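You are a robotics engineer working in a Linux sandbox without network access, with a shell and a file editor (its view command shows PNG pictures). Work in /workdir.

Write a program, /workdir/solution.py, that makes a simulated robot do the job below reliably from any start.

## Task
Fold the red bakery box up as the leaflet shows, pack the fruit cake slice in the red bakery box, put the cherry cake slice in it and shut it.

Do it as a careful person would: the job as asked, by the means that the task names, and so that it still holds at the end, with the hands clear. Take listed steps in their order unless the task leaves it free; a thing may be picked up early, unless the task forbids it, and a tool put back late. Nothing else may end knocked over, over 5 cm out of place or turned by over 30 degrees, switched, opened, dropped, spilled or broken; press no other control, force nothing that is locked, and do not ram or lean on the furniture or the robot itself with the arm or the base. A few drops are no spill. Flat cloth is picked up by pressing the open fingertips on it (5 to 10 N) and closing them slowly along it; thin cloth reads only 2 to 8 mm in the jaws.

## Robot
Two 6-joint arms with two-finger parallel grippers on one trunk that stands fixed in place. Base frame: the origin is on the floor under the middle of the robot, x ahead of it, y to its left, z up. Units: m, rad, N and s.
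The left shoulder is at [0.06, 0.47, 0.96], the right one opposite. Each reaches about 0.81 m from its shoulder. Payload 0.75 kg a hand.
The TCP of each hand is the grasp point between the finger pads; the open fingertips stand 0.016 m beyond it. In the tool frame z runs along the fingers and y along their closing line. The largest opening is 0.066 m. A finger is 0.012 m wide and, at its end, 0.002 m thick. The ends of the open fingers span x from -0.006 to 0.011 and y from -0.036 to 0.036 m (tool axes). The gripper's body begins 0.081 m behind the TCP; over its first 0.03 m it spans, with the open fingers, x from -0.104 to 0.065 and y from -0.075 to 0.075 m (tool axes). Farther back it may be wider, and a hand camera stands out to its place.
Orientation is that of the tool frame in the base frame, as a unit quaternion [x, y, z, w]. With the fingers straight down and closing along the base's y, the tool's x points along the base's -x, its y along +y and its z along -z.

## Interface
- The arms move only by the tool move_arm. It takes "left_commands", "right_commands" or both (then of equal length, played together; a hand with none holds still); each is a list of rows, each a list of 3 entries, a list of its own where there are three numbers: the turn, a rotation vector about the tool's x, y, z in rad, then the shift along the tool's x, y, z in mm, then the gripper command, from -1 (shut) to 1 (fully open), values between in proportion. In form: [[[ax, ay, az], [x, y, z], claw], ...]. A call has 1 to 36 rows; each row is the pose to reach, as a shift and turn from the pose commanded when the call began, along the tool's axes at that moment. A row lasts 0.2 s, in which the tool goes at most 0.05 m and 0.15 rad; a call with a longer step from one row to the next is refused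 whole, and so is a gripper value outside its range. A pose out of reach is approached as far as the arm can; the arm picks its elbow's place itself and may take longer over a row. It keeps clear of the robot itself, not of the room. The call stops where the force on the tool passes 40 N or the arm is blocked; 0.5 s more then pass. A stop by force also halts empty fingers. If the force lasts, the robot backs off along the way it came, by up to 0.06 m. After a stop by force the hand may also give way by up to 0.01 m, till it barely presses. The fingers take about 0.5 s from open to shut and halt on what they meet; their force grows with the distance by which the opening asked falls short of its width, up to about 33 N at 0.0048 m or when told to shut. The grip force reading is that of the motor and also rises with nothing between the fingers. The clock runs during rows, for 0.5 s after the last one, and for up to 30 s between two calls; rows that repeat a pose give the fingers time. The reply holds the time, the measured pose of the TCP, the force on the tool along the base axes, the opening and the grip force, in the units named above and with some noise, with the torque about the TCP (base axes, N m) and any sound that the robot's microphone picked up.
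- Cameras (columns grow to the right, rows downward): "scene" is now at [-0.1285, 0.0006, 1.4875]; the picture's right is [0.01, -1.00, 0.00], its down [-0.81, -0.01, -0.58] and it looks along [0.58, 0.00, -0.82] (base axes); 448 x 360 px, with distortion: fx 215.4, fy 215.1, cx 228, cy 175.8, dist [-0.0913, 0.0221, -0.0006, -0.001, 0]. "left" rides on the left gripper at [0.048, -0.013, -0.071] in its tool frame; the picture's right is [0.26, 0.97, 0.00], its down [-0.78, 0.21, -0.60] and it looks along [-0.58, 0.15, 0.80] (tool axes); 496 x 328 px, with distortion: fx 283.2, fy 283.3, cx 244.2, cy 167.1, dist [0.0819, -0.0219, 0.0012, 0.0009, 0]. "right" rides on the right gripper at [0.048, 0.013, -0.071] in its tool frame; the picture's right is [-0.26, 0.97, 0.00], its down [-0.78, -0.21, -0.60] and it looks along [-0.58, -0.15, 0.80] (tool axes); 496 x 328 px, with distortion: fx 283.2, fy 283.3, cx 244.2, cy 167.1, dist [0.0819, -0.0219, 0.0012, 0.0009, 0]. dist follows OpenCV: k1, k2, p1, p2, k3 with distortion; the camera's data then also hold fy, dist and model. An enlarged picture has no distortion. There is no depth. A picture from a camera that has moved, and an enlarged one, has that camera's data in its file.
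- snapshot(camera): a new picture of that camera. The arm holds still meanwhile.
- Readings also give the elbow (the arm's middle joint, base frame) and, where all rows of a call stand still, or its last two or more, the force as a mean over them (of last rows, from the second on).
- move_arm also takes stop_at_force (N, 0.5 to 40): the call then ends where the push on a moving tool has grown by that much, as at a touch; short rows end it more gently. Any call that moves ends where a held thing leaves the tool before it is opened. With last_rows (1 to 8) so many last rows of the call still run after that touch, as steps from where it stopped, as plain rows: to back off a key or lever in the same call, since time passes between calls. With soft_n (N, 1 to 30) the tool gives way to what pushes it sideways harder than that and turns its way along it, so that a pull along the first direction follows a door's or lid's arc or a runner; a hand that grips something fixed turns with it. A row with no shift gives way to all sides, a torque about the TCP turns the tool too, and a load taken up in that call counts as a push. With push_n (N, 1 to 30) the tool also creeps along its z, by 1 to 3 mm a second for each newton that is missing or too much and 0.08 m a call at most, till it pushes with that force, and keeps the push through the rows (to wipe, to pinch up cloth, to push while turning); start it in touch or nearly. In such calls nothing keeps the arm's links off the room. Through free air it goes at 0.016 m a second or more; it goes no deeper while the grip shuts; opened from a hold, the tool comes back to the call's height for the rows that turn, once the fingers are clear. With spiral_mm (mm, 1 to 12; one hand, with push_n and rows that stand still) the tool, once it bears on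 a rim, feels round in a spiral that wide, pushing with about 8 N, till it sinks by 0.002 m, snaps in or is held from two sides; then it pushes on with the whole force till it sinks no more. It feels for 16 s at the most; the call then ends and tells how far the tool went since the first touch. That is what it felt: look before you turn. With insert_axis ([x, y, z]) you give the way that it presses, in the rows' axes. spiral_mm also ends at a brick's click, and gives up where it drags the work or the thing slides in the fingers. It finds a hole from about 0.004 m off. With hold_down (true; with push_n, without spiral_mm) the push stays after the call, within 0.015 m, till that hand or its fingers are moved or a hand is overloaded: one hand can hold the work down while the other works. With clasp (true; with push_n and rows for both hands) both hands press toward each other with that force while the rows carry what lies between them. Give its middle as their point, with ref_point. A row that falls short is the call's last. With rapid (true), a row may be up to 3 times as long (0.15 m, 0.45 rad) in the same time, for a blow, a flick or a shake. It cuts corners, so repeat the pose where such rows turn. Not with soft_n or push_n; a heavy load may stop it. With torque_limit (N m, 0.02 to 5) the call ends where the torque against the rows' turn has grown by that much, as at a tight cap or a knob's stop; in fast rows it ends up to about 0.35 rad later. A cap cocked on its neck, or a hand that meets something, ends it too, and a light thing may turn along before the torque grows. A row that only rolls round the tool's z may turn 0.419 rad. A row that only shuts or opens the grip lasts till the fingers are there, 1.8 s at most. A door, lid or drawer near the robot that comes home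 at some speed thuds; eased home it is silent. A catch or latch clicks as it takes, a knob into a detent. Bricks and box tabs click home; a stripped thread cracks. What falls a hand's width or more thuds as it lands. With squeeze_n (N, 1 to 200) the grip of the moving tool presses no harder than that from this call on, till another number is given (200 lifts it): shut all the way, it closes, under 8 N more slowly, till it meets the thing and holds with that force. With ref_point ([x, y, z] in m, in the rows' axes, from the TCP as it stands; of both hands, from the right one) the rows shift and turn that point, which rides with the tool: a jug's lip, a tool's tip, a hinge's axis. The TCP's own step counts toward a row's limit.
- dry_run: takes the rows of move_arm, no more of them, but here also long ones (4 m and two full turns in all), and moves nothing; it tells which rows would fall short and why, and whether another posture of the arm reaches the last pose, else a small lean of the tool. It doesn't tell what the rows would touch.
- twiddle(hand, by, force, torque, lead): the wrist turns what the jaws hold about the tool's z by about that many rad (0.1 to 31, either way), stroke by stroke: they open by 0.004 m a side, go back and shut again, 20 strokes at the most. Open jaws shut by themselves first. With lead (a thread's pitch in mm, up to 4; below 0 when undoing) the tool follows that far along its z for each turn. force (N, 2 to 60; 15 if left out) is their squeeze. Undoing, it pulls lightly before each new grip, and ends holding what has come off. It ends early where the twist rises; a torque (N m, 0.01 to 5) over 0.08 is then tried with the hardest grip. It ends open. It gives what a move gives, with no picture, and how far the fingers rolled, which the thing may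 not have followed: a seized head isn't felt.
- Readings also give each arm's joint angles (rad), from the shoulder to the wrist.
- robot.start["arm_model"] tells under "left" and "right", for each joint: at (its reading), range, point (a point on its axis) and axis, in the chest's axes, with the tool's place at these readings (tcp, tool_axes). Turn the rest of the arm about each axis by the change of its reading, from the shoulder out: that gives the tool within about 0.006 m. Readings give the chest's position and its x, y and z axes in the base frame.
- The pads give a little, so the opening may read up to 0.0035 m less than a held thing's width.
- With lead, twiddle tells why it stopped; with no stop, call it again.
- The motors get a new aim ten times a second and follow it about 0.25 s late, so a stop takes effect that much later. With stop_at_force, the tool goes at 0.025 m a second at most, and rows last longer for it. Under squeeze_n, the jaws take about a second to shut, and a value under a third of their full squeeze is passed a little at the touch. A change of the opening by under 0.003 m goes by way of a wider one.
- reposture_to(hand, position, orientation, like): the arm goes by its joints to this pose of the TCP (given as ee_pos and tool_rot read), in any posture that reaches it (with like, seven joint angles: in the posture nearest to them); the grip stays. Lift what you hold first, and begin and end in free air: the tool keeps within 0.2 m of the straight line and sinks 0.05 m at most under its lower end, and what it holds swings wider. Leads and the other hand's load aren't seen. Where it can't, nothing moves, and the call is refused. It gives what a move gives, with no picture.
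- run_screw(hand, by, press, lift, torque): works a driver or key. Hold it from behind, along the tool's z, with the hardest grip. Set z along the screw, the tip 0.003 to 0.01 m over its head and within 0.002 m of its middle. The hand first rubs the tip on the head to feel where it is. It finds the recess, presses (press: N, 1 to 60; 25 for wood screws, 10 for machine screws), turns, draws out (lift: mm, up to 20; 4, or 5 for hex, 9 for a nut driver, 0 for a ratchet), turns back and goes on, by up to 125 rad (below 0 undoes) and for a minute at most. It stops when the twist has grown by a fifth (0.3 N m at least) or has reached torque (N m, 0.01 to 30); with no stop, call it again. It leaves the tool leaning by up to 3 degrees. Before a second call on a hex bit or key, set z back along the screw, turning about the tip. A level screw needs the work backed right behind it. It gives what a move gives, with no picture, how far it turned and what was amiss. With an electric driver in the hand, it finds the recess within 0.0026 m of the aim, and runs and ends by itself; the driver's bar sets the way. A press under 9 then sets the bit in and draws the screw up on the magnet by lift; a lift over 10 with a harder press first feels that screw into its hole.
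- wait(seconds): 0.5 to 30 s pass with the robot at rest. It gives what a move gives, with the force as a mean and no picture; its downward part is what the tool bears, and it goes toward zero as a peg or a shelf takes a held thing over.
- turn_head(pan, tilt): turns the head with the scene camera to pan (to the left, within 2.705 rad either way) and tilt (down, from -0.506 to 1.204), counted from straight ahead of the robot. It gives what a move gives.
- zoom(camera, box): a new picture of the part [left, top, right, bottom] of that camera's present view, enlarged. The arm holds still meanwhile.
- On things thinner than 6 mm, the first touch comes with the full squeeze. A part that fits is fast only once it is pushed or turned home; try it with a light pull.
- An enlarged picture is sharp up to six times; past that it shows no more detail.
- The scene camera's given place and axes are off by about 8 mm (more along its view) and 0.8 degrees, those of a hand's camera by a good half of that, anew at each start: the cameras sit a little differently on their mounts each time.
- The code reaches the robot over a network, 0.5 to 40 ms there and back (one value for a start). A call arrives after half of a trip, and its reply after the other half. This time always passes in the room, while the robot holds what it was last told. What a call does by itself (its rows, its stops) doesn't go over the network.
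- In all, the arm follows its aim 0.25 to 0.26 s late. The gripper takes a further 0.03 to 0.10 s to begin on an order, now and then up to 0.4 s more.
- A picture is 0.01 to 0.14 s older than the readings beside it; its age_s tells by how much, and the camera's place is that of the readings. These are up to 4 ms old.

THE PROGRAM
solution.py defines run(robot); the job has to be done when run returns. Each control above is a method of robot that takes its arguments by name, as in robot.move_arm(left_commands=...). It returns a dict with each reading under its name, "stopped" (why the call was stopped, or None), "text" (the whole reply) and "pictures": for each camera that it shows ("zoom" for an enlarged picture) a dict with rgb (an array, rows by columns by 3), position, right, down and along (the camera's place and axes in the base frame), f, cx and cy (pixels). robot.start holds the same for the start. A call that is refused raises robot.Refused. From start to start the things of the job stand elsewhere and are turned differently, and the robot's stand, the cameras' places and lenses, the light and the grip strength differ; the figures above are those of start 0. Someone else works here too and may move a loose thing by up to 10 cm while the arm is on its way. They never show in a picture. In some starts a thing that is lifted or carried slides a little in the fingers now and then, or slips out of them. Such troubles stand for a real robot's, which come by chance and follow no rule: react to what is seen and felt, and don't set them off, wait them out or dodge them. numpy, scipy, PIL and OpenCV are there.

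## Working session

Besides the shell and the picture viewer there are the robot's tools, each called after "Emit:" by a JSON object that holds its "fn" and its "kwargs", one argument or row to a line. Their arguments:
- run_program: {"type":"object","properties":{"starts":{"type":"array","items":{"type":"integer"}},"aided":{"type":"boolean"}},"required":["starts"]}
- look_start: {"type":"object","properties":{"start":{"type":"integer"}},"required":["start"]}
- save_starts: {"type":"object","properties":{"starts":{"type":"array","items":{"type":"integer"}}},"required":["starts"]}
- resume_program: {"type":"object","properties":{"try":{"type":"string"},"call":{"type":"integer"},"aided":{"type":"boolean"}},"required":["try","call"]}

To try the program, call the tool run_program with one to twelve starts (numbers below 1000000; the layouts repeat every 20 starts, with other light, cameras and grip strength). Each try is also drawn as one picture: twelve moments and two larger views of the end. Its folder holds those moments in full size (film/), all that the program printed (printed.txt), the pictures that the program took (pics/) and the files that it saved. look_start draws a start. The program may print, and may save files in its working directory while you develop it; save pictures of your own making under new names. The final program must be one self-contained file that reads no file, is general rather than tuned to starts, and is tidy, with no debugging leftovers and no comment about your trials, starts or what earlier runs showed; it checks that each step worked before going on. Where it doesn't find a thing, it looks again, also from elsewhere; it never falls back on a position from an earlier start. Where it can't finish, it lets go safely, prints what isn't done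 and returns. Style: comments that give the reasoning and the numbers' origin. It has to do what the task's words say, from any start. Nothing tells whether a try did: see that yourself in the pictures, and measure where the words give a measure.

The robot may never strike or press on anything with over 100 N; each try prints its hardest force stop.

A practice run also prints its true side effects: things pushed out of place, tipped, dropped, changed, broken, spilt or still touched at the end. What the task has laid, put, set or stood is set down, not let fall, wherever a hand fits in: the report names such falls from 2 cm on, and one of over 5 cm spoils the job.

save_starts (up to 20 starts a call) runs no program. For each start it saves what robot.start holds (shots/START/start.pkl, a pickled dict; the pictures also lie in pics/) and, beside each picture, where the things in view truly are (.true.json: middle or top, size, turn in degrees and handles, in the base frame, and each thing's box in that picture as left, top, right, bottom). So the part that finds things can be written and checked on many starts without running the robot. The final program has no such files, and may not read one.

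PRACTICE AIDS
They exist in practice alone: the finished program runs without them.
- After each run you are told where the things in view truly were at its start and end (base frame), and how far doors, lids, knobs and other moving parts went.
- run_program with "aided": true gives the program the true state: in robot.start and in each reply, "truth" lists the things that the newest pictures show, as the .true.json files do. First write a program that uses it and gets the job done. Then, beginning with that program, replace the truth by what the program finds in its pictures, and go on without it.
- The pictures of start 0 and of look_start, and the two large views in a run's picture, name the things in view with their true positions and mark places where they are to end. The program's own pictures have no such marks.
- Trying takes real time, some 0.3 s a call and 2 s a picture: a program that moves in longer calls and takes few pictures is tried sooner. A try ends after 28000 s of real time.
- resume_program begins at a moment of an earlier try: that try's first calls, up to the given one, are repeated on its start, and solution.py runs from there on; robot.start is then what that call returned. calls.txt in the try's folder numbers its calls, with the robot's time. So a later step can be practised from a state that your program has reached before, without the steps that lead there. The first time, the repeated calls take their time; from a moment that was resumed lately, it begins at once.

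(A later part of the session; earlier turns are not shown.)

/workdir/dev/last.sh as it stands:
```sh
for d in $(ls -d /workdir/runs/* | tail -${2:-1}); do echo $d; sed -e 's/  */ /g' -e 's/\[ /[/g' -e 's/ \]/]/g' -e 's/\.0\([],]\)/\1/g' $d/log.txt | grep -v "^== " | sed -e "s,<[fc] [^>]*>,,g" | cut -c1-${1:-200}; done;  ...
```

```bash
cd /workdir; sh dev/last.sh 150; cat src/h_job.py
```

```text
/workdir/runs/088_start4
#188 moved l0.4/g25/az0t0[-76,-12,27] [360. 100. -2.] [359. 100. -2.] sideR=80 sideL=82 feR=82 feL=78 <r 361 99 z2 -2 t0>  
#179 plan r1.8/g11/az90t6[0,-158,3] 10s
#207 wait top=6 inner=16 <r 363 103 z1 -3 t0> r[0 -151 13] F[-9 -21 16] w47.0
#214 t266 measured front -1(-0) top 2(0) inner 2(2) [362. 110. -2.] top=0 inner=2 <r 364 109 z2 -3 t0>
#214 plan r1.3/g16/az105t41[-16,-170,18] l0.7/g27/az-120t12[0,30,4] 2s
#226 lever 4 sideR=77 sideL=76 feR=91 feL=91 front=91 r[-20 -56 86] F[-11 -16 4] w50.2
#229 lever 10 feR=123 feL=119 front=96 top=10 inner=8 r[-19 -47 84] F[-8 -16 4] w50.4
#232 lever 10 sideR=72 sideL=69 feR=146 feL=136 front=103 r[-20 -39 82] F[-9 -16 8] w49.5
#235 lever 10 sideR=68 feR=150 feL=145 front=106 r[-19 -38 78] F[-6 -12 11] w49.5
#238 lever 10 sideR=64 sideL=64 feL=148 top=5 inner=4 r[-19 -38 74] F[-8 -13 12] w49.4
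#241 lever 10 sideR=60 sideL=60 front=110 top=2 r[-16 -39 67] F[-8 -12 12] w50.0
#244 lever 10 r[-16 -38 66] F[-12 -12 14] w49.8
#247 lever 10 sideR=57 sideL=57 r[-16 -38 66] F[-10 -11 13] w49.8
#249 wait r[-16 -37 66] F[-7 -6 12] w49.8
#255 t307 measured sideR 80(64) sideL 81(66) feR 82(89) feL 78(89) front 65(65) top 2(0) inner 2(3) [360. 108. -2.] sideR=64 sideL=66 feR=89 feL=89 fr
#265 moved l0.4/g24/az0t0[-76,-12,27] [380. 100. 4.] [379. 100. 4.] sideL=82 <r 381 100 z1 4 t0>
#255 plan r2.1/g19/az63t22[-35,-114,91] l0.4/g31/az0t0[76,25,27] 13s
#294 t358 measured sideR 92(66) feR 81(71) feL 73(89) front 36(51) top 49(-1) inner 49(2) [412. 207. -12.] feR=71 front=51 top=-1 <r 414 206 z2 -13 t0
#303 moved l0.5/g33/az0t0[-76,-12,27] [380. 100. 4.] [381. 102. 4.] <r 382 102 z2 3 t0>
#294 plan r2.1/g19/az63t22[-35,-66,43] l0.4/g33/az0t0[76,25,27] 9s
!! 317 stopped in row 1 (right hand): the held thing left the tool; the commanded pose is now the measured one
!! 320 stopped in row 1 (right hand): the held thing left the tool; the commanded pose is now the measured one
#338 t415 measured sideR 87(65) sideL 80(66) feR 81(89) feL 73(89) front 43(65) top 49(1) inner 49(4) [393. 116. 4.] sideL=66 feR=89 front=65 <r 396 1
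#347 moved l0.4/g33/az0t0[76,0,27] [380. 100. 4.] [398. 116. 5.] <r 401 115 z1 4 t0>
#338 plan r2.9/g14/az43t28[-35,-66,43] l0.6/g26/az0t0[76,25,27] 7s
#376 t456 measured sideR 85(64) sideL 80(66) feR 81(89) feL 73(89) front 41(65) top 49(1) inner 49(4) [409. 129. 3.] <r 412 128 z2 3 t0>
STUCK it did not take
END 375 455.6 {'move_arm': (125, 161), 'zoom': (28, 12), 'snapshot': (38, 18), 'wait': (2, 9), 'reposture_to': (4, 3)} 
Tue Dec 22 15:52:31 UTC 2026
# ------------------------------------------------------------------------------------------------------ the job

# Places (x, y, degrees) where both arms reach the box well for each kind of step; the search begins there.
GOOD_PLACE = {'sideR': (395, 125, 25), 'sideL': (405, 100, 18), 'front': (380, 100, 4), 'lid': (370, 80, 0),
              'pack': (360, 30, 0)}
TABLE_VIEW = ((200, -520), (860, 640), 4.)  # all of the table that an arm could reach, and the scale to draw it at


class Job(Rig):

    def __init__(self, robot):
        super().__init__(robot)
        self.holder = self.worker = self.board = None  # the options that the hands are at; the board's pose
        self.sprung = {}  # the angle that a side, held upright in the jaws, will spring back to
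        self.slices = {}  # the pose and the height of the ground of each slice that has been seen
        self.done = set()  # steps that leave nothing to be measured later

    # Finding things

    def begin(self):
        """Finds the flat box and the room, and learns each arm's errors from two views of the box."""
        for hand in HANDS:
            self.calibrate(hand, self.robot.start['pictures'][hand])
        picture = self.robot.start['pictures']['scene']
        for pan in (None, 0, .35, -.35):
            if pan:
                self.take(self.robot.turn_head(pan=pan, tilt=.95))
            if pan is not None:
                picture = self.snapshot('scene')
                self.scene = {k: v for k, v in picture.items() if k != 'rgb'}
            view = TopView(self.world.camera('scene', picture), *TABLE_VIEW)
            self.world.x[BOX], seen, belied = view.find_box(FLAT, np.r_[view.xy.mean((0, 1)), 0], 180)
            if pan is None:
                self.see_room(picture)
                self.park()
            elif seen > .5 and belied < .15:
                break
        else:
            raise Stuck('the flat box is not in view')
        self.look('scene')
        for first, spots in ((True, ((20, 90), (0, -70))), (False, ((60, -20), (-60, -30)))):
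            options = [self.planner.options([h], survey_paths(FLAT, spot), 0) for h, spot in zip(HANDS, spots)]
            try:
                options = self.planner.pair(*options, together=True, least=40)[1]
            except Stuck:
                options = [self.planner.best(options[0] or options[1])]
            self.ready(*options, parked=set(HANDS) - {o.hand for o in options})
            self.check_box()
            for option in options:
                name, shot, q = self.picture(option.hand)
                if first:
                    self.calibrate(name, shot)
                self.world.fit(name, shot, q, 15)
        self.look('scene')
        self.see_room(picture)
        self.done.add('begin')

    def park(self):
        self.ready(parked=HANDS)

    def see_room(self, picture):
        view, blocks = TopView(self.world.camera('scene', picture), *TABLE_VIEW), self.planner.blocks
        known = view.cover(card_polygons(self.world.angles()), self.world.pose)
        board, seen, _ = view.find_board()
        if seen > .4:
            self.board = board
            blocks['board'] = Block(footprint(BOARD, board), BOARD[2] + SLICE[2] * (not self.slices), 0)
            known |= view.cover([cuboid((*BOARD[:2], 30))], board)
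        self.planner.table = view.find_table(known)
        leaflet = view.find_leaflet(known)
        if leaflet is not None:
            blocks['leaflet'] = Block(leaflet, 300, .25)  # a card on a stand that leans back by 14 degrees

    def find_box(self, span=24, sure=False):
        """Looks for the box near its place; gives how far off it was. `sure` leaves it unless that place is belied."""
        world, picture = self.world, self.picture('scene', 85)
        pose, angles = world.pose, world.angles()
        view = TopView(world.camera(*picture), pose[:2] - 360, pose[:2] + 420, 2.5)
        found, seen, belied = view.find_box(angles, pose, span)
        change = pose_change(relative(pose, found))
        if sure and (~view.red & ~view.dark)[view.cover(card_polygons(angles), pose)].mean() < belied + .06:
            return 0.
        if change > 8 and seen > .2:
            world.x[BOX] = found
            world.box_may_have_moved(6)
            self.goal.clear()
        world.fit(*picture)
        return change

    def check_box(self):
        if self.find_box(sure=True) > 15:
            raise Displaced('the box has been moved')

    def clear_view(self, panels, states):
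        """A scene picture of these panels in any of these states. A hand that hides them is taken away."""
        points = np.vstack([outline(state)[edges_of(panels)] for state in states])
        for option in (self.worker, self.holder, None):
            picture = self.picture('scene')
            at = project(self.world.camera_in_box(*picture), points)
            if sample(robot_mask(picture[1]['rgb']), at[None], 0).mean() < .15:
                break
            if option is not self.worker:
                self.let_go()
            self.ready(parked=[option.hand] if option else HANDS)
        return picture

    def measure(self, creases, expected, loose=False):
        """Measures the creases that a step has bent. `loose` says that no hand held the box meanwhile."""
        if self.sprung:
            self.let_go()
        world, before = self.world, self.world.angles()
        # Any panel that stands may have been nudged.
        world.P[ANGLES, ANGLES] += np.diag([4. * (before[name] > 20) for name in CREASES])
        world.box_may_have_moved(4)
        world.expect({n: a for n, a in expected.items() if a != before[n]}, 5)
        pictures = [self.picture(self.worker.hand)] if self.worker else []
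        pictures.insert(0, self.clear_view(moved_by(creases), (before, expected)))
        self.find_box(sure=not loose)
        world.fit(*pictures[0], 20, moved_by(creases))
        best = best_angles([world.camera_in_box(*picture) for picture in pictures], before, expected, creases)
        world.expect({n: best[n] for c in creases for n in (('top', 'inner') if c == 'roll' else (c,))}, 4)
        if 'lock' in self.done:
            best = best_angles([world.camera_in_box(*pictures[0])], best, best, ('front', 'roll'))
            if best['front'] < 68:
                self.done ^= {'lock', 'lock lost'}
                world.expect({name: best[name] for name in ('front', 'top', 'inner')}, 4)
                world.expect(dict.fromkeys(SIDES + FRONT_EARS, 82), 5)
        for picture in pictures:
            world.fit(*picture, 12)

    def in_box(self, pose):
        return relative(self.world.pose, pose)

    def find_slice(self, kind, near):
        """Looks for a slice near a place, then on all of the table, then from a hand's camera."""
        world = self.world
        for source in ('near', 'all', 'right', 'left'):
            if source in HANDS:
                try:
                    paths = survey_paths(world.angles(), self.in_box(np.r_[near, 0])[:2])
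                    self.ready(self.planner.best(self.planner.options([source], paths, 0)), parked=[OTHER[source]])
                except Stuck:
                    continue
                camera = world.camera(source, self.snapshot(source), self.q[source])
            else:
                camera = world.camera('scene', self.zoom(near, 50 if source == 'near' else 130))
            view = TopView(camera, *(TABLE_VIEW[:2] if source == 'all' else (near - 160, near + 160)), 2.5, 25)
            evidence, pose, z = view.cake(kind) * (outside(self.planner.table, view.xy) < 20), np.r_[near, 0], BOARD[2]
            for span, step in ((90, 10), (6, 3)):
                pose, seen, belied = view.search(evidence, [cuboid(SLICE, z)], pose, span, step)
                z = self.ground(pose)
            if seen > .4 and belied < .35:
                self.slices[kind] = fit_slice(camera, pose, z)[0], z
                self.planner.blocks[kind] = Block(footprint(SLICE, self.slices[kind][0]), z + SLICE[2], 0)
                return self.slices[kind]
        raise Stuck(f'the {kind} cake slice is not in view')

    def ground(self, pose):
        if self.board is not None and outside(footprint(BOARD, self.board), pose) < 0:
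            return BOARD[2]
        return CARD * (outside(RIMS['floor'], self.in_box(pose)) < 0)

    # Holding and moving the box

    def bear(self, option, press):
        """Presses on the box's floor till the reading shows it; gives the force that had to be asked for."""
        hand, asked = option.hand, press
        for _ in range(3):
            self.follow({hand: [option.ways[2]._replace(force=-UP * asked)]})
            missing = press - self.borne(hand)
            if missing < 3:
                break
            asked += min(1.2 * missing, 10)
        self.touched(hand, CARD)
        return asked

    def feel(self, hand, way, z):
        """Lowers the fingertips in small steps from where they should touch something at height z, till they do."""
        free = self.borne(hand)
        for depth in 1.8 * np.arange(1, 6):
            self.follow({hand: [way._replace(p=way.p - UP * depth, force=ZERO)]}, 5)
            if self.borne(hand) > max(free, 3) + 3:
                break
        self.touched(hand, z, opening(way.claw))

    def brace(self, force):
        """The holding hand leans against a push that is to come."""
        hand = self.holder.hand
        q = self.aim[hand] - self.give(hand, self.aim[hand], self.force[hand])
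        self.play({hand: [(q, self.claw[hand], self.force[hand] * UP + force)]}, firm=True)

    def let_go(self):
        holder, self.holder = self.holder, None
        if holder:
            self.follow({holder.hand: holder.ways[2::-1]})
        self.world.expect(self.sprung, 3)
        self.sprung = {}

    def move_box(self, option):
        hand, ways, world = option.hand, option.ways, self.world
        self.let_go()
        self.ready(option, parked=[OTHER[hand]])
        self.check_box()
        self.look(hand)
        self.do(option, 1, 2)
        slid, force = ways[2].touch[0] == 'table', ZERO
        if slid:
            force = -UP * self.bear(option, 15) + unit(ways[5].p - ways[2].p) * 5
        else:
            self.grip(hand, -1)
        p0, R0 = self.tips(hand)
        self.follow({hand: [way._replace(force=force) for way in ways[3:6]]}, 12, .08)
        p1, R1 = self.tips(hand)
        self.do(option, 6, None)
        turn = 0 if slid else rotvec(R1 @ R0.T)[2]
        world.x[BOX] += np.r_[(rz(world.pose[2]) @ (p1 - rz(turn) @ p0))[:2], turn]
        world.box_may_have_moved(8)
        self.goal.clear()
        self.find_box()
        self.look(hand)

    def places(self, good_place, rim):
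        """Places with room for the box and a free way to them, those near the good one first."""
        planner, here, angles = self.planner, self.world.pose, self.world.angles()
        now, tried = outline(angles)[::2], []
        least = min(5, planner.room(here, now) - 3)
        turns = rad(np.arange(-20, 61, 6)) if standing_walls(angles) else [here[2]]
        grid = np.array(list(product(range(310, 480, 10), range(0, 240, 10), turns)))
        for pose in grid[np.argsort(pose_change(grid - [*good_place[:2], rad(good_place[2])]))]:
            if (all(pose_change(pose - other) > 24 for other in tried) and planner.room(pose, rim) > 10
                    and all(planner.room(here + (pose - here) * t, now) > least for t in (.2, .4, .6, .8))):
                tried.append(pose)
                yield pose

    def arrange(self, choose, states, good_place, good=3.):
        """choose() gives a cost and the hands' options. Where these are poor, the box is moved to a better place."""
        world, planner, rim = self.world, self.planner, np.vstack([outline(state)[::2] for state in states])

        def rate(pose):
            kept, world.x[BOX] = world.pose, pose
            try:
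                return choose()
            except Stuck:
                return np.inf, None
            finally:
                world.x[BOX] = kept

        for moves in range(4):
            here = world.pose
            cost, options = rate(here)
            cost = cost if planner.room(here, rim) > 3 else np.inf
            if cost < good + moves:
                return options
            least, lead = cost - .7, None
            for pose in islice(self.places(GOOD_PLACE[good_place], rim), 12):
< truncated lines 286-452 >
...p in range(0, 97, 8)]
        steps = [(bent(angles, front=max(front, angles['front']), top=top, inner=angle_of(angles, 'roll')), depth, 50,
                  push) for front, top, depth, push in (
            (20, 0, 12, 1), (45, 0, 12, 2), (70, 0, 12, 2), (86, 0, 12, 2), (60, 0, 12, 0), (38, 0, 12, 0),
            (38, 0, 37, 0), (62, 0, 37, 2), (88, 0, 37, 4), *arc, (90, 60, 37, 5), (70, 50, 37, 2), (48, 46, 37, 0))]
        self.sweep('inner', steps, 'front', len(arc))
        self.measure(('front', 'roll'), steps[-1][0])

    def lock_front(self):
        """Rolls the front wall's inner layer over the ears, and rocks it till both tabs click into the floor."""
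        angles, clicks = self.world.angles(), self.clicks
        if angles['front'] < 30:
            return self.raise_front()
        option = self.prepare(roll_paths(angles), 'front')
        hand, home, thin = option.hand, option.ways[8]._replace(claw=-1), 0
        self.do(option, 1, 2)
        self.world.expect(bent({}, front=52, roll=100), 6)  # how it springs back if the tabs don't take
        self.do(option, 2, 5, shift=10)
        for way in option.ways[5:9]:
            for _ in range(3):  # jaws that squeeze stick to the card, so they sink and close by turns
                for claw in (max(way.claw, claw_for(self.width(hand) + 3)), way.claw):
                    self.follow({hand: [way._replace(claw=claw)]}, 8)
                if self.width(hand) < opening(way.claw) + 4:
                    break
        self.grip(hand, -1)
        for _ in range(6):
            self.follow({hand: [home._replace(R=rx(rad(lean)) @ home.R) for lean in (7, 7, 7, -4, -4)]})
            thin += self.width(hand) < 10.5  # three layers of card, with nothing standing between them
            if self.clicks >= clicks + 2 or thin > 1:
                break
        self.follow({hand: [home]})
        self.do(option, -2, None)
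        square = dict(front=90, top=76, inner=104, **dict.fromkeys(SIDES + FRONT_EARS, 89.5))
        if self.clicks < clicks + 2:
            self.measure(('front',), self.world.angles())
        if self.clicks >= clicks + 2 or self.world.angles()['front'] > 80:
            self.let_go()
            self.world.expect(square, .7)
            self.done = self.done - {'lock lost'} | {'lock'}
            self.measure(('front',), self.world.angles())

    def raise_back(self):
        angles = self.world.angles()
        paths = Paths(tip_paths(angles))
        option = self.prepare_alone(lambda: paths, 'lid')
        self.look(option.hand)
        self.do(option, 1, 2)
        self.grip(option.hand, -1)
        self.do(option, 3, 9)
        self.wait(4)
        self.do(option, 9, -2)
        self.do(option, -2, None)
        self.measure(('back', 'lid'), bent(angles, back=38, lid=6, **dict.fromkeys(BACK_EARS, 84)), loose=True)

    def lean_lid(self):
        angles = self.world.angles()
        option = self.prepare(lean_paths(angles), 'lid', good=4.5, upto=8)
        self.do(option, 1, 8)
        self.wait(3)
        self.do(option, 8, None)
        self.measure(('back', 'lid', 'flap'), bent(angles, back=44, lid=17))
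        self.done.add('lean')

    def fold_wing(self, name):
        angles = self.world.angles()
        if angles['back'] < 25:
            return self.raise_back()
        twist = angles[name] < 35
        option = self.prepare((twist_paths if twist else clamp_paths)(angles, name), 'lid')
        self.do(option, 1, 2)
        self.look(option.hand)
        if twist:
            self.grip(option.hand, -1)
            self.do(option, 2, None)
        else:
            self.do(option, 2, 8)
            self.wait(4)
            self.do(option, 8, None)
        self.measure(('back', 'lid', name), bent(angles, **{name: 56 if twist else 97}))

    def fold_flap(self):
        angles = self.world.angles()
        if angles['back'] < 25:
            return self.raise_back()
        option = self.prepare(flap_paths(angles), 'lid')
        self.do(option, 1, 2)
        self.look(option.hand)
        self.grip(option.hand, -1)
        self.do(option, 2, 8)
        self.wait(2)
        self.do(option, 8, None)
        self.measure(('back', 'lid', 'flap'), option.ways[-1].angles)

    # Packing and shutting

    def packed(self, kind):
        """Whether a slice was last seen lying along a side of the box, clear of the walls and the wings."""
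        if kind not in self.slices or self.slices[kind][1] != CARD:
            return False
        pose = self.in_box(self.slices[kind][0])
        corners = np.abs(placed(cuboid(SLICE), pose)).max(0)
        return corners[0] < 66 and corners[1] < 68 and abs(pose[0]) > 21

    def see_slices(self):
        self.let_go()
        self.park()
        self.find_box()
        for kind in ('cherry', 'fruit'):
            if kind not in self.done:
                known = self.slices[kind][0] if kind in self.slices else self.board
                self.find_slice(kind, np.array([520., -120.]) if known is None else known[:2])
        self.see_room(self.snapshot('scene'))

    def aim_at_slice(self, option, kind, count):
        """Shifts the first waypoints to where the hand's own camera sees the slice."""
        hand, (pose, z) = option.hand, self.slices[kind]
        seen, contrast = fit_slice(self.world.camera(hand, self.snapshot(hand), self.q[hand]), pose, z)
        if contrast < .1:
            raise Displaced(f'the {kind} cake slice has been moved')
        old, new = self.in_box(pose), self.in_box(seen)
        turn = rz(new[2] - old[2])
        option.ways = [way._replace(p=turn @ (way.p - [*old[:2], 0]) + [*new[:2], 0], R=turn @ way.R)
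                       for way in option.ways[:count]] + option.ways[count:]

    def draw_nearer(self, kind):
        """Draws a slice towards the right arm, as far as the board bears it; False if that can't be done."""
        (pose, z), angles = self.slices[kind], self.world.angles()
        ray, away = pose[:2] - SHOULDER['right'][:2] * 1000, rz(pose[2])[:, 1]
        away = away * np.sign(away[:2] @ ray)
        distance = np.clip(norm(ray) - 550, 20, 120)  # an upright hand reaches 590 mm from the shoulder
        while z == BOARD[2] and distance > 10 and outside(footprint(BOARD, self.board), pose - away * distance) > -27:
            distance -= 3
        paths = drag_paths(angles, kind, self.in_box(pose), z, rz(-self.world.pose[2]) @ away, distance)
        try:
            option = self.worker = self.planner.best(self.planner.options(['right'], paths, 0))
        except Stuck:
            return False
        self.ready(option, parked=['left'])
        self.aim_at_slice(option, kind, len(option.ways))
        self.do(option, 1, 2)
        self.feel('right', option.ways[2], z + SLICE[2])
        self.do(option, 2, None, shift=12)
        self.slices[kind] = pose - away * distance, z
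        return True

    def pack(self, kind):
        self.see_slices()
        if not self.packed(kind):
            angles, (pose, z) = self.world.angles(), self.slices[kind]
            takes = self.planner.options(['right'], [g[:2] for g in grasps(angles, kind, self.in_box(pose), z)], 0)
            if (not takes or takes[0].cost > 2.6) and self.draw_nearer(kind):
                return
            self.carry(kind, self.prepare_alone(lambda: pack_paths(angles, kind, self.in_box(pose), z), 'pack', 2.8))
            self.see_slices()
        if self.packed(kind):
            self.done.add(kind)
            del self.planner.blocks[kind]

    def carry(self, kind, option):
        hand = option.hand
        self.aim_at_slice(option, kind, 4)
        self.do(option, 1, 2)
        self.grip(hand, -1, squeeze_n=4)  # a slice weighs about a newton, and gives by a millimetre for each
        self.laden = True
        try:
            if not -12 < self.width(hand) - SLICE[1] < 6:
                raise Stuck(f'the jaws have missed the {kind} cake slice')
            self.do(option, 3, 6)
            self.do(option, 6, 7, shift=8)
        finally:
            self.laden = False
            self.grip(hand, option.ways[7].claw, squeeze_n=200)
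        self.do(option, 7, None)
        self.slices[kind] = np.r_[placed(option.ways[6].p, self.world.pose)[:2], 0], CARD

    def shut(self):
        angles, planner = self.world.angles(), self.planner
        if angles['back'] + angles['lid'] > 158:  # the flap is in, and the lid only wants pressing home
            paths = Paths(press_paths(angles))
            self.do(self.prepare_alone(lambda: paths, 'lid'), 1, None)
        else:
            states = stand_states(angles)
            tucks = list(tuck_paths(states[-1]))
            families = [Paths(paths) for paths in (stand_paths(states), steady_paths(states), tucks,
                                                   backstop_paths([way.angles for way in tucks[0][1]]))]

            def choose():
                stands, steadies, tucks, backstops = [planner.options(HANDS, paths, .3) for paths in families]
                cost, (tuck, stand) = planner.pair(tucks, stands, upto=3)
                first, (_, steady) = planner.pair([stand], steadies, together=True)
                last, (_, backstop) = planner.pair([tuck], backstops, together=True)
                return (cost + first - stand.cost + last - tuck.cost) / 2, (stand, steady, tuck, backstop)

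            self.close_lid(*self.arrange(choose, states[2:], 'lid', 4.))
        self.park()
        self.wait(3)  # a lid that is going to creep open does so now
        self.worker = None
        self.measure(('back', 'lid'), bent(angles, back=88, lid=89, flap=90), loose=True)

    def close_lid(self, stand, steady, tuck, backstop):
        self.worker = tuck
        self.let_go()
        self.ready(stand, steady)
        self.check_box()
        self.look(stand.hand, steady.hand)
        self.do(steady, 1, 2)
        self.grip(steady.hand, -1)
        self.do(steady, 2, 3)
        self.do(stand, 1, 7)
        self.do(steady, 7, None)
        last = stand.ways[-1]
        self.world.expect({name: last.angles[name] for name in ('back', 'lid', 'flap')}, 5)
        # The tucking hand takes the lid over, and the other one goes round behind the box.
        self.ready(tuck)
        self.do(tuck, 1, 3)
        self.follow({stand.hand: [last._replace(p=last.p - last.R[:, 2] * 35)]})
        self.ready(backstop)
        self.do(backstop, 3, 4)
        for i in range(4, len(tuck.ways)):  # one at a time, so that the soft arms keep up
            self.follow({option.hand: option.ways[i:i + 1] for option in (tuck, backstop)})
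        self.world.expect({'back': 88, 'lid': 89, 'flap': 90}, 5)

    # The order of work

    def steps(self):
        """Each step's name, the test of its being done, what to do till it is, and how often."""
        def over(**least):
            return lambda: all(self.world.angles()[name] > angle for name, angle in least.items())

        def noted(name):
            return lambda: name in self.done

        def shut():
            angles = self.world.angles()
            return angles['back'] > 80 and angles['back'] + angles['lid'] > 174

        yield 'finding the box', noted('begin'), self.begin, 3
        for name in SIDES[::1 if self.world.pose[2] > .3 else -1]:  # the side that is easier to reach comes first
            yield f'raising {name}', over(**{name: 68}), partial(self.raise_side, name), 14
        for name in FRONT_EARS:
            yield f'folding {name}', over(**{name: 60}), partial(self.fold_ear, name), 4
        yield 'raising the front wall', over(front=30), self.raise_front, 10
        yield 'locking the front wall', noted('lock'), self.lock_front, 5
        for name in BACK_EARS:
            yield f'folding {name}', over(**{name: 60}), partial(self.fold_ear, name), 4
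        yield 'raising the back wall', over(back=25), self.raise_back, 4
        yield 'creasing the lid', noted('lean'), self.lean_lid, 3
        for name in WINGS:
            yield f'folding {name}', over(**{name: 86}), partial(self.fold_wing, name), 6
        yield 'folding the flap', over(flap=35), self.fold_flap, 5
        for kind in ('fruit', 'cherry'):
            yield f'packing the {kind} cake slice', noted(kind), partial(self.pack, kind), 7
        yield 'shutting the box', shut, self.shut, 5

    def clear_hands(self):
        """Lets go of everything, backs each hand out along its fingers and parks it."""
        self.holder = self.worker = None
        self.let_go()
        for hand in HANDS:
            p, R = self.tips(hand)
            claw = max(self.claw[hand], claw_for(24)) if self.width(hand) > 1 else self.claw[hand]
            if p[2] < 200:
                self.goal.pop(hand, None)
                with suppress(Stuck):
                    self.follow({hand: [Way(p - R[:, 2] * away, R, claw, None) for away in (2, 4, 50)]})
        try:
            self.park()
        except Stuck:  # no way is known to be free: straight up is the likeliest
            lines = {h: joint_line(h, [q, q - [0, .3, 0, 0, 0, 0]]) for h, q in self.q.items()}
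            self.play({h: [(q, self.claw[h], ZERO) for q in line] for h, line in lines.items()})
            self.park()

    def recover(self):
        """After an upset nothing is taken on trust: the box, its loose creases and the room are seen afresh."""
        self.clear_hands()
        if 'begin' not in self.done:
            return
        self.world.box_may_have_moved(6)
        self.find_box(48)
        angles = self.world.angles()
        if 'lock' in self.done:
            groups = [('back', 'lid', 'flap')] + [(name,) for name in (WINGS if angles['back'] > 25 else BACK_EARS)]
        else:
            groups = [(name,) for name in SIDES + FRONT_EARS] + [('front', 'roll')]
        for creases in groups:
            self.measure(creases, self.world.angles())
        self.see_room(self.snapshot('scene'))

    def work(self, name, finished, action, tries):
        self.planner.failed, reason = [], 'it did not take'
        for _ in range(tries):
            if finished() and 'lock lost' not in self.done:
                return
            try:
                (self.lock_front if 'lock lost' in self.done else action)()
            except Stuck as trouble:
                reason = str(trouble)
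                print(f'{name}: {reason}')
                self.recover()
            if self.worker:
                self.planner.failed.append(self.worker)
        if not finished() or 'lock lost' in self.done:
            raise Stuck(reason)


def run(robot):
    job = Job(robot)
    steps = job.steps()
    for name, *step in steps:
        try:
            job.work(name, *step)
        except (Stuck, robot.Refused) as trouble:
            with suppress(Stuck, robot.Refused):
                job.clear_hands()
            print(f'Not done: {name} ({trouble}); nor', ', '.join(later[0] for later in steps) or 'anything else')
            return
        print('Done:', name)
```

```bash
cd /workdir; sed -n 284,455p src/h_job.py
```

```text
        def choose():
            workers, old = planner.options(HANDS, paths), self.holder
            holders = planner.options({OTHER[option.hand] for option in workers}, holds, 0)
            if old and np.array_equal(self.world.pose, here) and (
                    old.ways[2].touch[0] in walls or any(norm(old.ways[2].p[:2] - xy) < 1 for _, xy in spots)):
                staying = old.ways[:2] + [old.ways[2]._replace(angles=state) for state in states]
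                holders = planner.options([old.hand], [(-1., staying)], 0) + holders
            return planner.pair(workers, holders, upto=upto)

        worker, holder = self.arrange(choose, states, good_place, good)
        self.worker = worker
        if self.holder and holder.ways[1] is self.holder.ways[1]:
            self.ready(worker)
        else:
            self.let_go()
            self.ready(worker, holder)
            self.check_box()
            self.look(worker.hand, holder.hand)
            self.do(holder, 1, 2)
            self.holder = holder
            if holder.ways[2].touch[0] == 'table':
                self.bear(holder, press)
            else:
                self.grip(holder.hand, -1)
                self.follow({holder.hand: [holder.ways[2]._replace(force=-UP * 8)]})
                self.sprung = {name: self.world.angles()[name] for name in SIDES if name in holder.ways[2].touch}
                self.world.expect(dict.fromkeys(self.sprung, 90), 2)
            self.world.box_may_have_moved(3)
        self.look(worker.hand)
        return worker

    def prepare_alone(self, make_paths, good_place, good=3.):
        """The same for one hand, with the other parked. The paths may depend on where the box is."""
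        def choose():
            option = self.planner.best(self.planner.options(HANDS, make_paths(), .5))
            return option.cost, option

        worker = self.worker = self.arrange(choose, [self.world.angles()], good_place, good)
        self.let_go()
        self.ready(worker, parked=[OTHER[worker.hand]])
        self.check_box()
        return worker

    # Folding

    def pry(self, name, good_place):
        """Gives a flat panel its first bend; True if a fingertip now gets under its edge."""
        angles = self.world.angles()
        if edge_height(angles, name) > 8:
            return True
        paths = Paths(pry_paths(angles, name))
        option = self.prepare_alone(lambda: paths, good_place)
        hand, (first, last) = option.hand, option.ways[3:5]
        self.look(hand)
        self.do(option, 1, 2)
        self.look(hand)
        self.do(option, 2, 3)
        self.do(option, 3, 4)
        # The rear tip stands on the table. The hand leans on till the pin takes the load over, which shows in the
        # torque (15 N that move by 65 mm make 1 N m) or in the rear tip's rising.
        d, readings = np.array(FREE_EDGE[name][1]), []
        for t in np.linspace(0, 1, 15)[2:]:
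            p, R = blend(first, last, t)
            self.follow({hand: [first._replace(p=p, R=R, force=last.force)]}, firm=True)
            p, R = self.tips(hand)
            readings.append([self.world.box()[0] @ np.cross(d, UP) @ self.reply[hand + '_torque'],
                             p[2] - R[2, 1] * np.sign(R[:, 1] @ d) * self.width(hand) / 2])
            if (readings[-1] - np.min(readings[-3:], 0) > [.5, .4]).any():
                break
        # The pin's friction bears some 14 N of squeeze, but only once it has all of the load.
        self.grip(hand, option.ways[5].claw, squeeze_n=7)
        self.do(option, 5, 6, firm=True)
        self.grip(hand, option.ways[5].claw, squeeze_n=14)
        self.do(option, 6, 8, firm=True)
        self.wait(3)
        held = self.width(hand) > 44  # the panels are 49 mm wide or more
        self.do(option, 8, None)
        self.grip(hand, self.claw[hand], squeeze_n=200)
        creases = (name,) if name in SIDES else ('front', 'roll')
        self.measure(creases, bent(angles, **{creases[-1]: 10 if held else 3}), loose=True)
        return held or edge_height(self.world.angles(), name) > 5

    def sweep(self, name, steps, good_place, arc=0):
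        """Bends a panel whose edge is off the table. The last three steps ease off; `arc` before them are levered."""
        angles, d = self.world.angles(), np.array(FREE_EDGE[name][1], float)
        spots = [(cost + abs(y) / 60, d[:2] * x + d[1::-1] * y)
                 for cost, x in ((1, 50), (.2, 30), (0, 0), (0, -30)) for y in (0, 30, -30)]
        option = self.prepare(sweep_paths(angles, name, steps), good_place, 17, spots, ())
        self.do(option, 1, 2)
        self.look(option.hand)
        self.do(option, 2, -5 - arc, shift=12)
        if arc:
            self.lever(option.hand, option.ways[-5 - arc:-5], -d)
        self.wait(6)  # a crease takes some seconds to set
        self.do(option, -5, None)

    def lever(self, hand, arc, against):
        """Pushes along a short arc, a little ahead of where the fingertip has got to and as hard as it takes."""
        push, last = 7, 0
        for _ in range(14):
            at = np.argmin([norm(way.p - self.tips(hand)[0]) for way in arc])
            push, last = min(push + 3 * (at <= last), 22), at
            way = arc[min(at + 2, len(arc) - 1)]
            self.brace(against * max(0, -against @ way.force) * push / 2)
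            self.follow({hand: [way._replace(force=way.force * push)]})
            if at >= len(arc) - 2:
                break
        self.brace(ZERO)

    def raise_side(self, name):
        if self.pry(name, name):
            angles = self.world.angles()
            self.sweep(name, [(bent(angles, **{name: max(a, angles[name])}), *rest) for a, *rest in (
                (25, 12, 50, 3), (45, 12, 50, 4), (70, 12, 46, 4), (100, 12, 38, 4), (120, 12, 30, 4),
                (137, 12, 30, 5), (120, 12, 30, 2), (100, 14, 36, 0), (84, 14, 40, 0))], name)
            self.measure((name,), bent(angles, **{name: 86}))

    def fold_ear(self, name):
        angles, side, locked = self.world.angles(), PANELS[name].parent, 'lock' in self.done
        if locked:
            option = self.prepare(ear_paths(angles, name), 'lid')
        else:  # a side that isn't held upright gives way first, and then the ear digs into the floor
            option = self.prepare(ear_paths(bent(angles, **{side: 90}), name), 'front', spots=(), walls=(side,))
        self.do(option, 1, 2)
        self.do(option, 2, -2)
        self.wait(5)
        self.follow({option.hand: option.ways[5:-3][::-1] + option.ways[-2:]})
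        self.measure((name,) if locked else (side, name), bent(angles, **{name: 79}))

    def raise_front(self):
        """Stands the front wall up, and creases its top edge.

        Of the two creases there, the weaker would take all of the bend. The tabs only reach the floor if the outer
        one is well bent, so the push goes in close to it, where its lever is half as long again as the other's."""
        if not self.pry('inner', 'front'):
            return
        angles = self.world.angles()
        arc = [(90, top, 37, 1) for top in range(0, 97, 8)]
        steps = [(bent(angles, front=max(front, angles['front']), top=top, inner=angle_of(angles, 'roll')), depth, 50,
                  push) for front, top, depth, push in (
            (20, 0, 12, 1), (45, 0, 12, 2), (70, 0, 12, 2), (86, 0, 12, 2), (60, 0, 12, 0), (38, 0, 12, 0),
            (38, 0, 37, 0), (62, 0, 37, 2), (88, 0, 37, 4), *arc, (90, 60, 37, 5), (70, 50, 37, 2), (48, 46, 37, 0))]
        self.sweep('inner', steps, 'front', len(arc))
        self.measure(('front', 'roll'), steps[-1][0])

    def lock_front(self):
        """Rolls the front wall's inner layer over the ears, and rocks it till both tabs click into the floor."""
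        angles, clicks = self.world.angles(), self.clicks
        if angles['front'] < 30:
            return self.raise_front()
        option = self.prepare(roll_paths(angles), 'front')
        hand, home, thin = option.hand, option.ways[8]._replace(claw=-1), 0
        self.do(option, 1, 2)
        self.world.expect(bent({}, front=52, roll=100), 6)  # how it springs back if the tabs don't take
        self.do(option, 2, 5, shift=10)
        for way in option.ways[5:9]:
            for _ in range(3):  # jaws that squeeze stick to the card, so they sink and close by turns
                for claw in (max(way.claw, claw_for(self.width(hand) + 3)), way.claw):
                    self.follow({hand: [way._replace(claw=claw)]}, 8)
                if self.width(hand) < opening(way.claw) + 4:
                    break
        self.grip(hand, -1)
        for _ in range(6):
            self.follow({hand: [home._replace(R=rx(rad(lean)) @ home.R) for lean in (7, 7, 7, -4, -4)]})
            thin += self.width(hand) < 10.5  # three layers of card, with nothing standing between them
            if self.clicks >= clicks + 2 or thin > 1:
                break
        self.follow({hand: [home]})
        self.do(option, -2, None)
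        square = dict(front=90, top=76, inner=104, **dict.fromkeys(SIDES + FRONT_EARS, 89.5))
        if self.clicks < clicks + 2:
```

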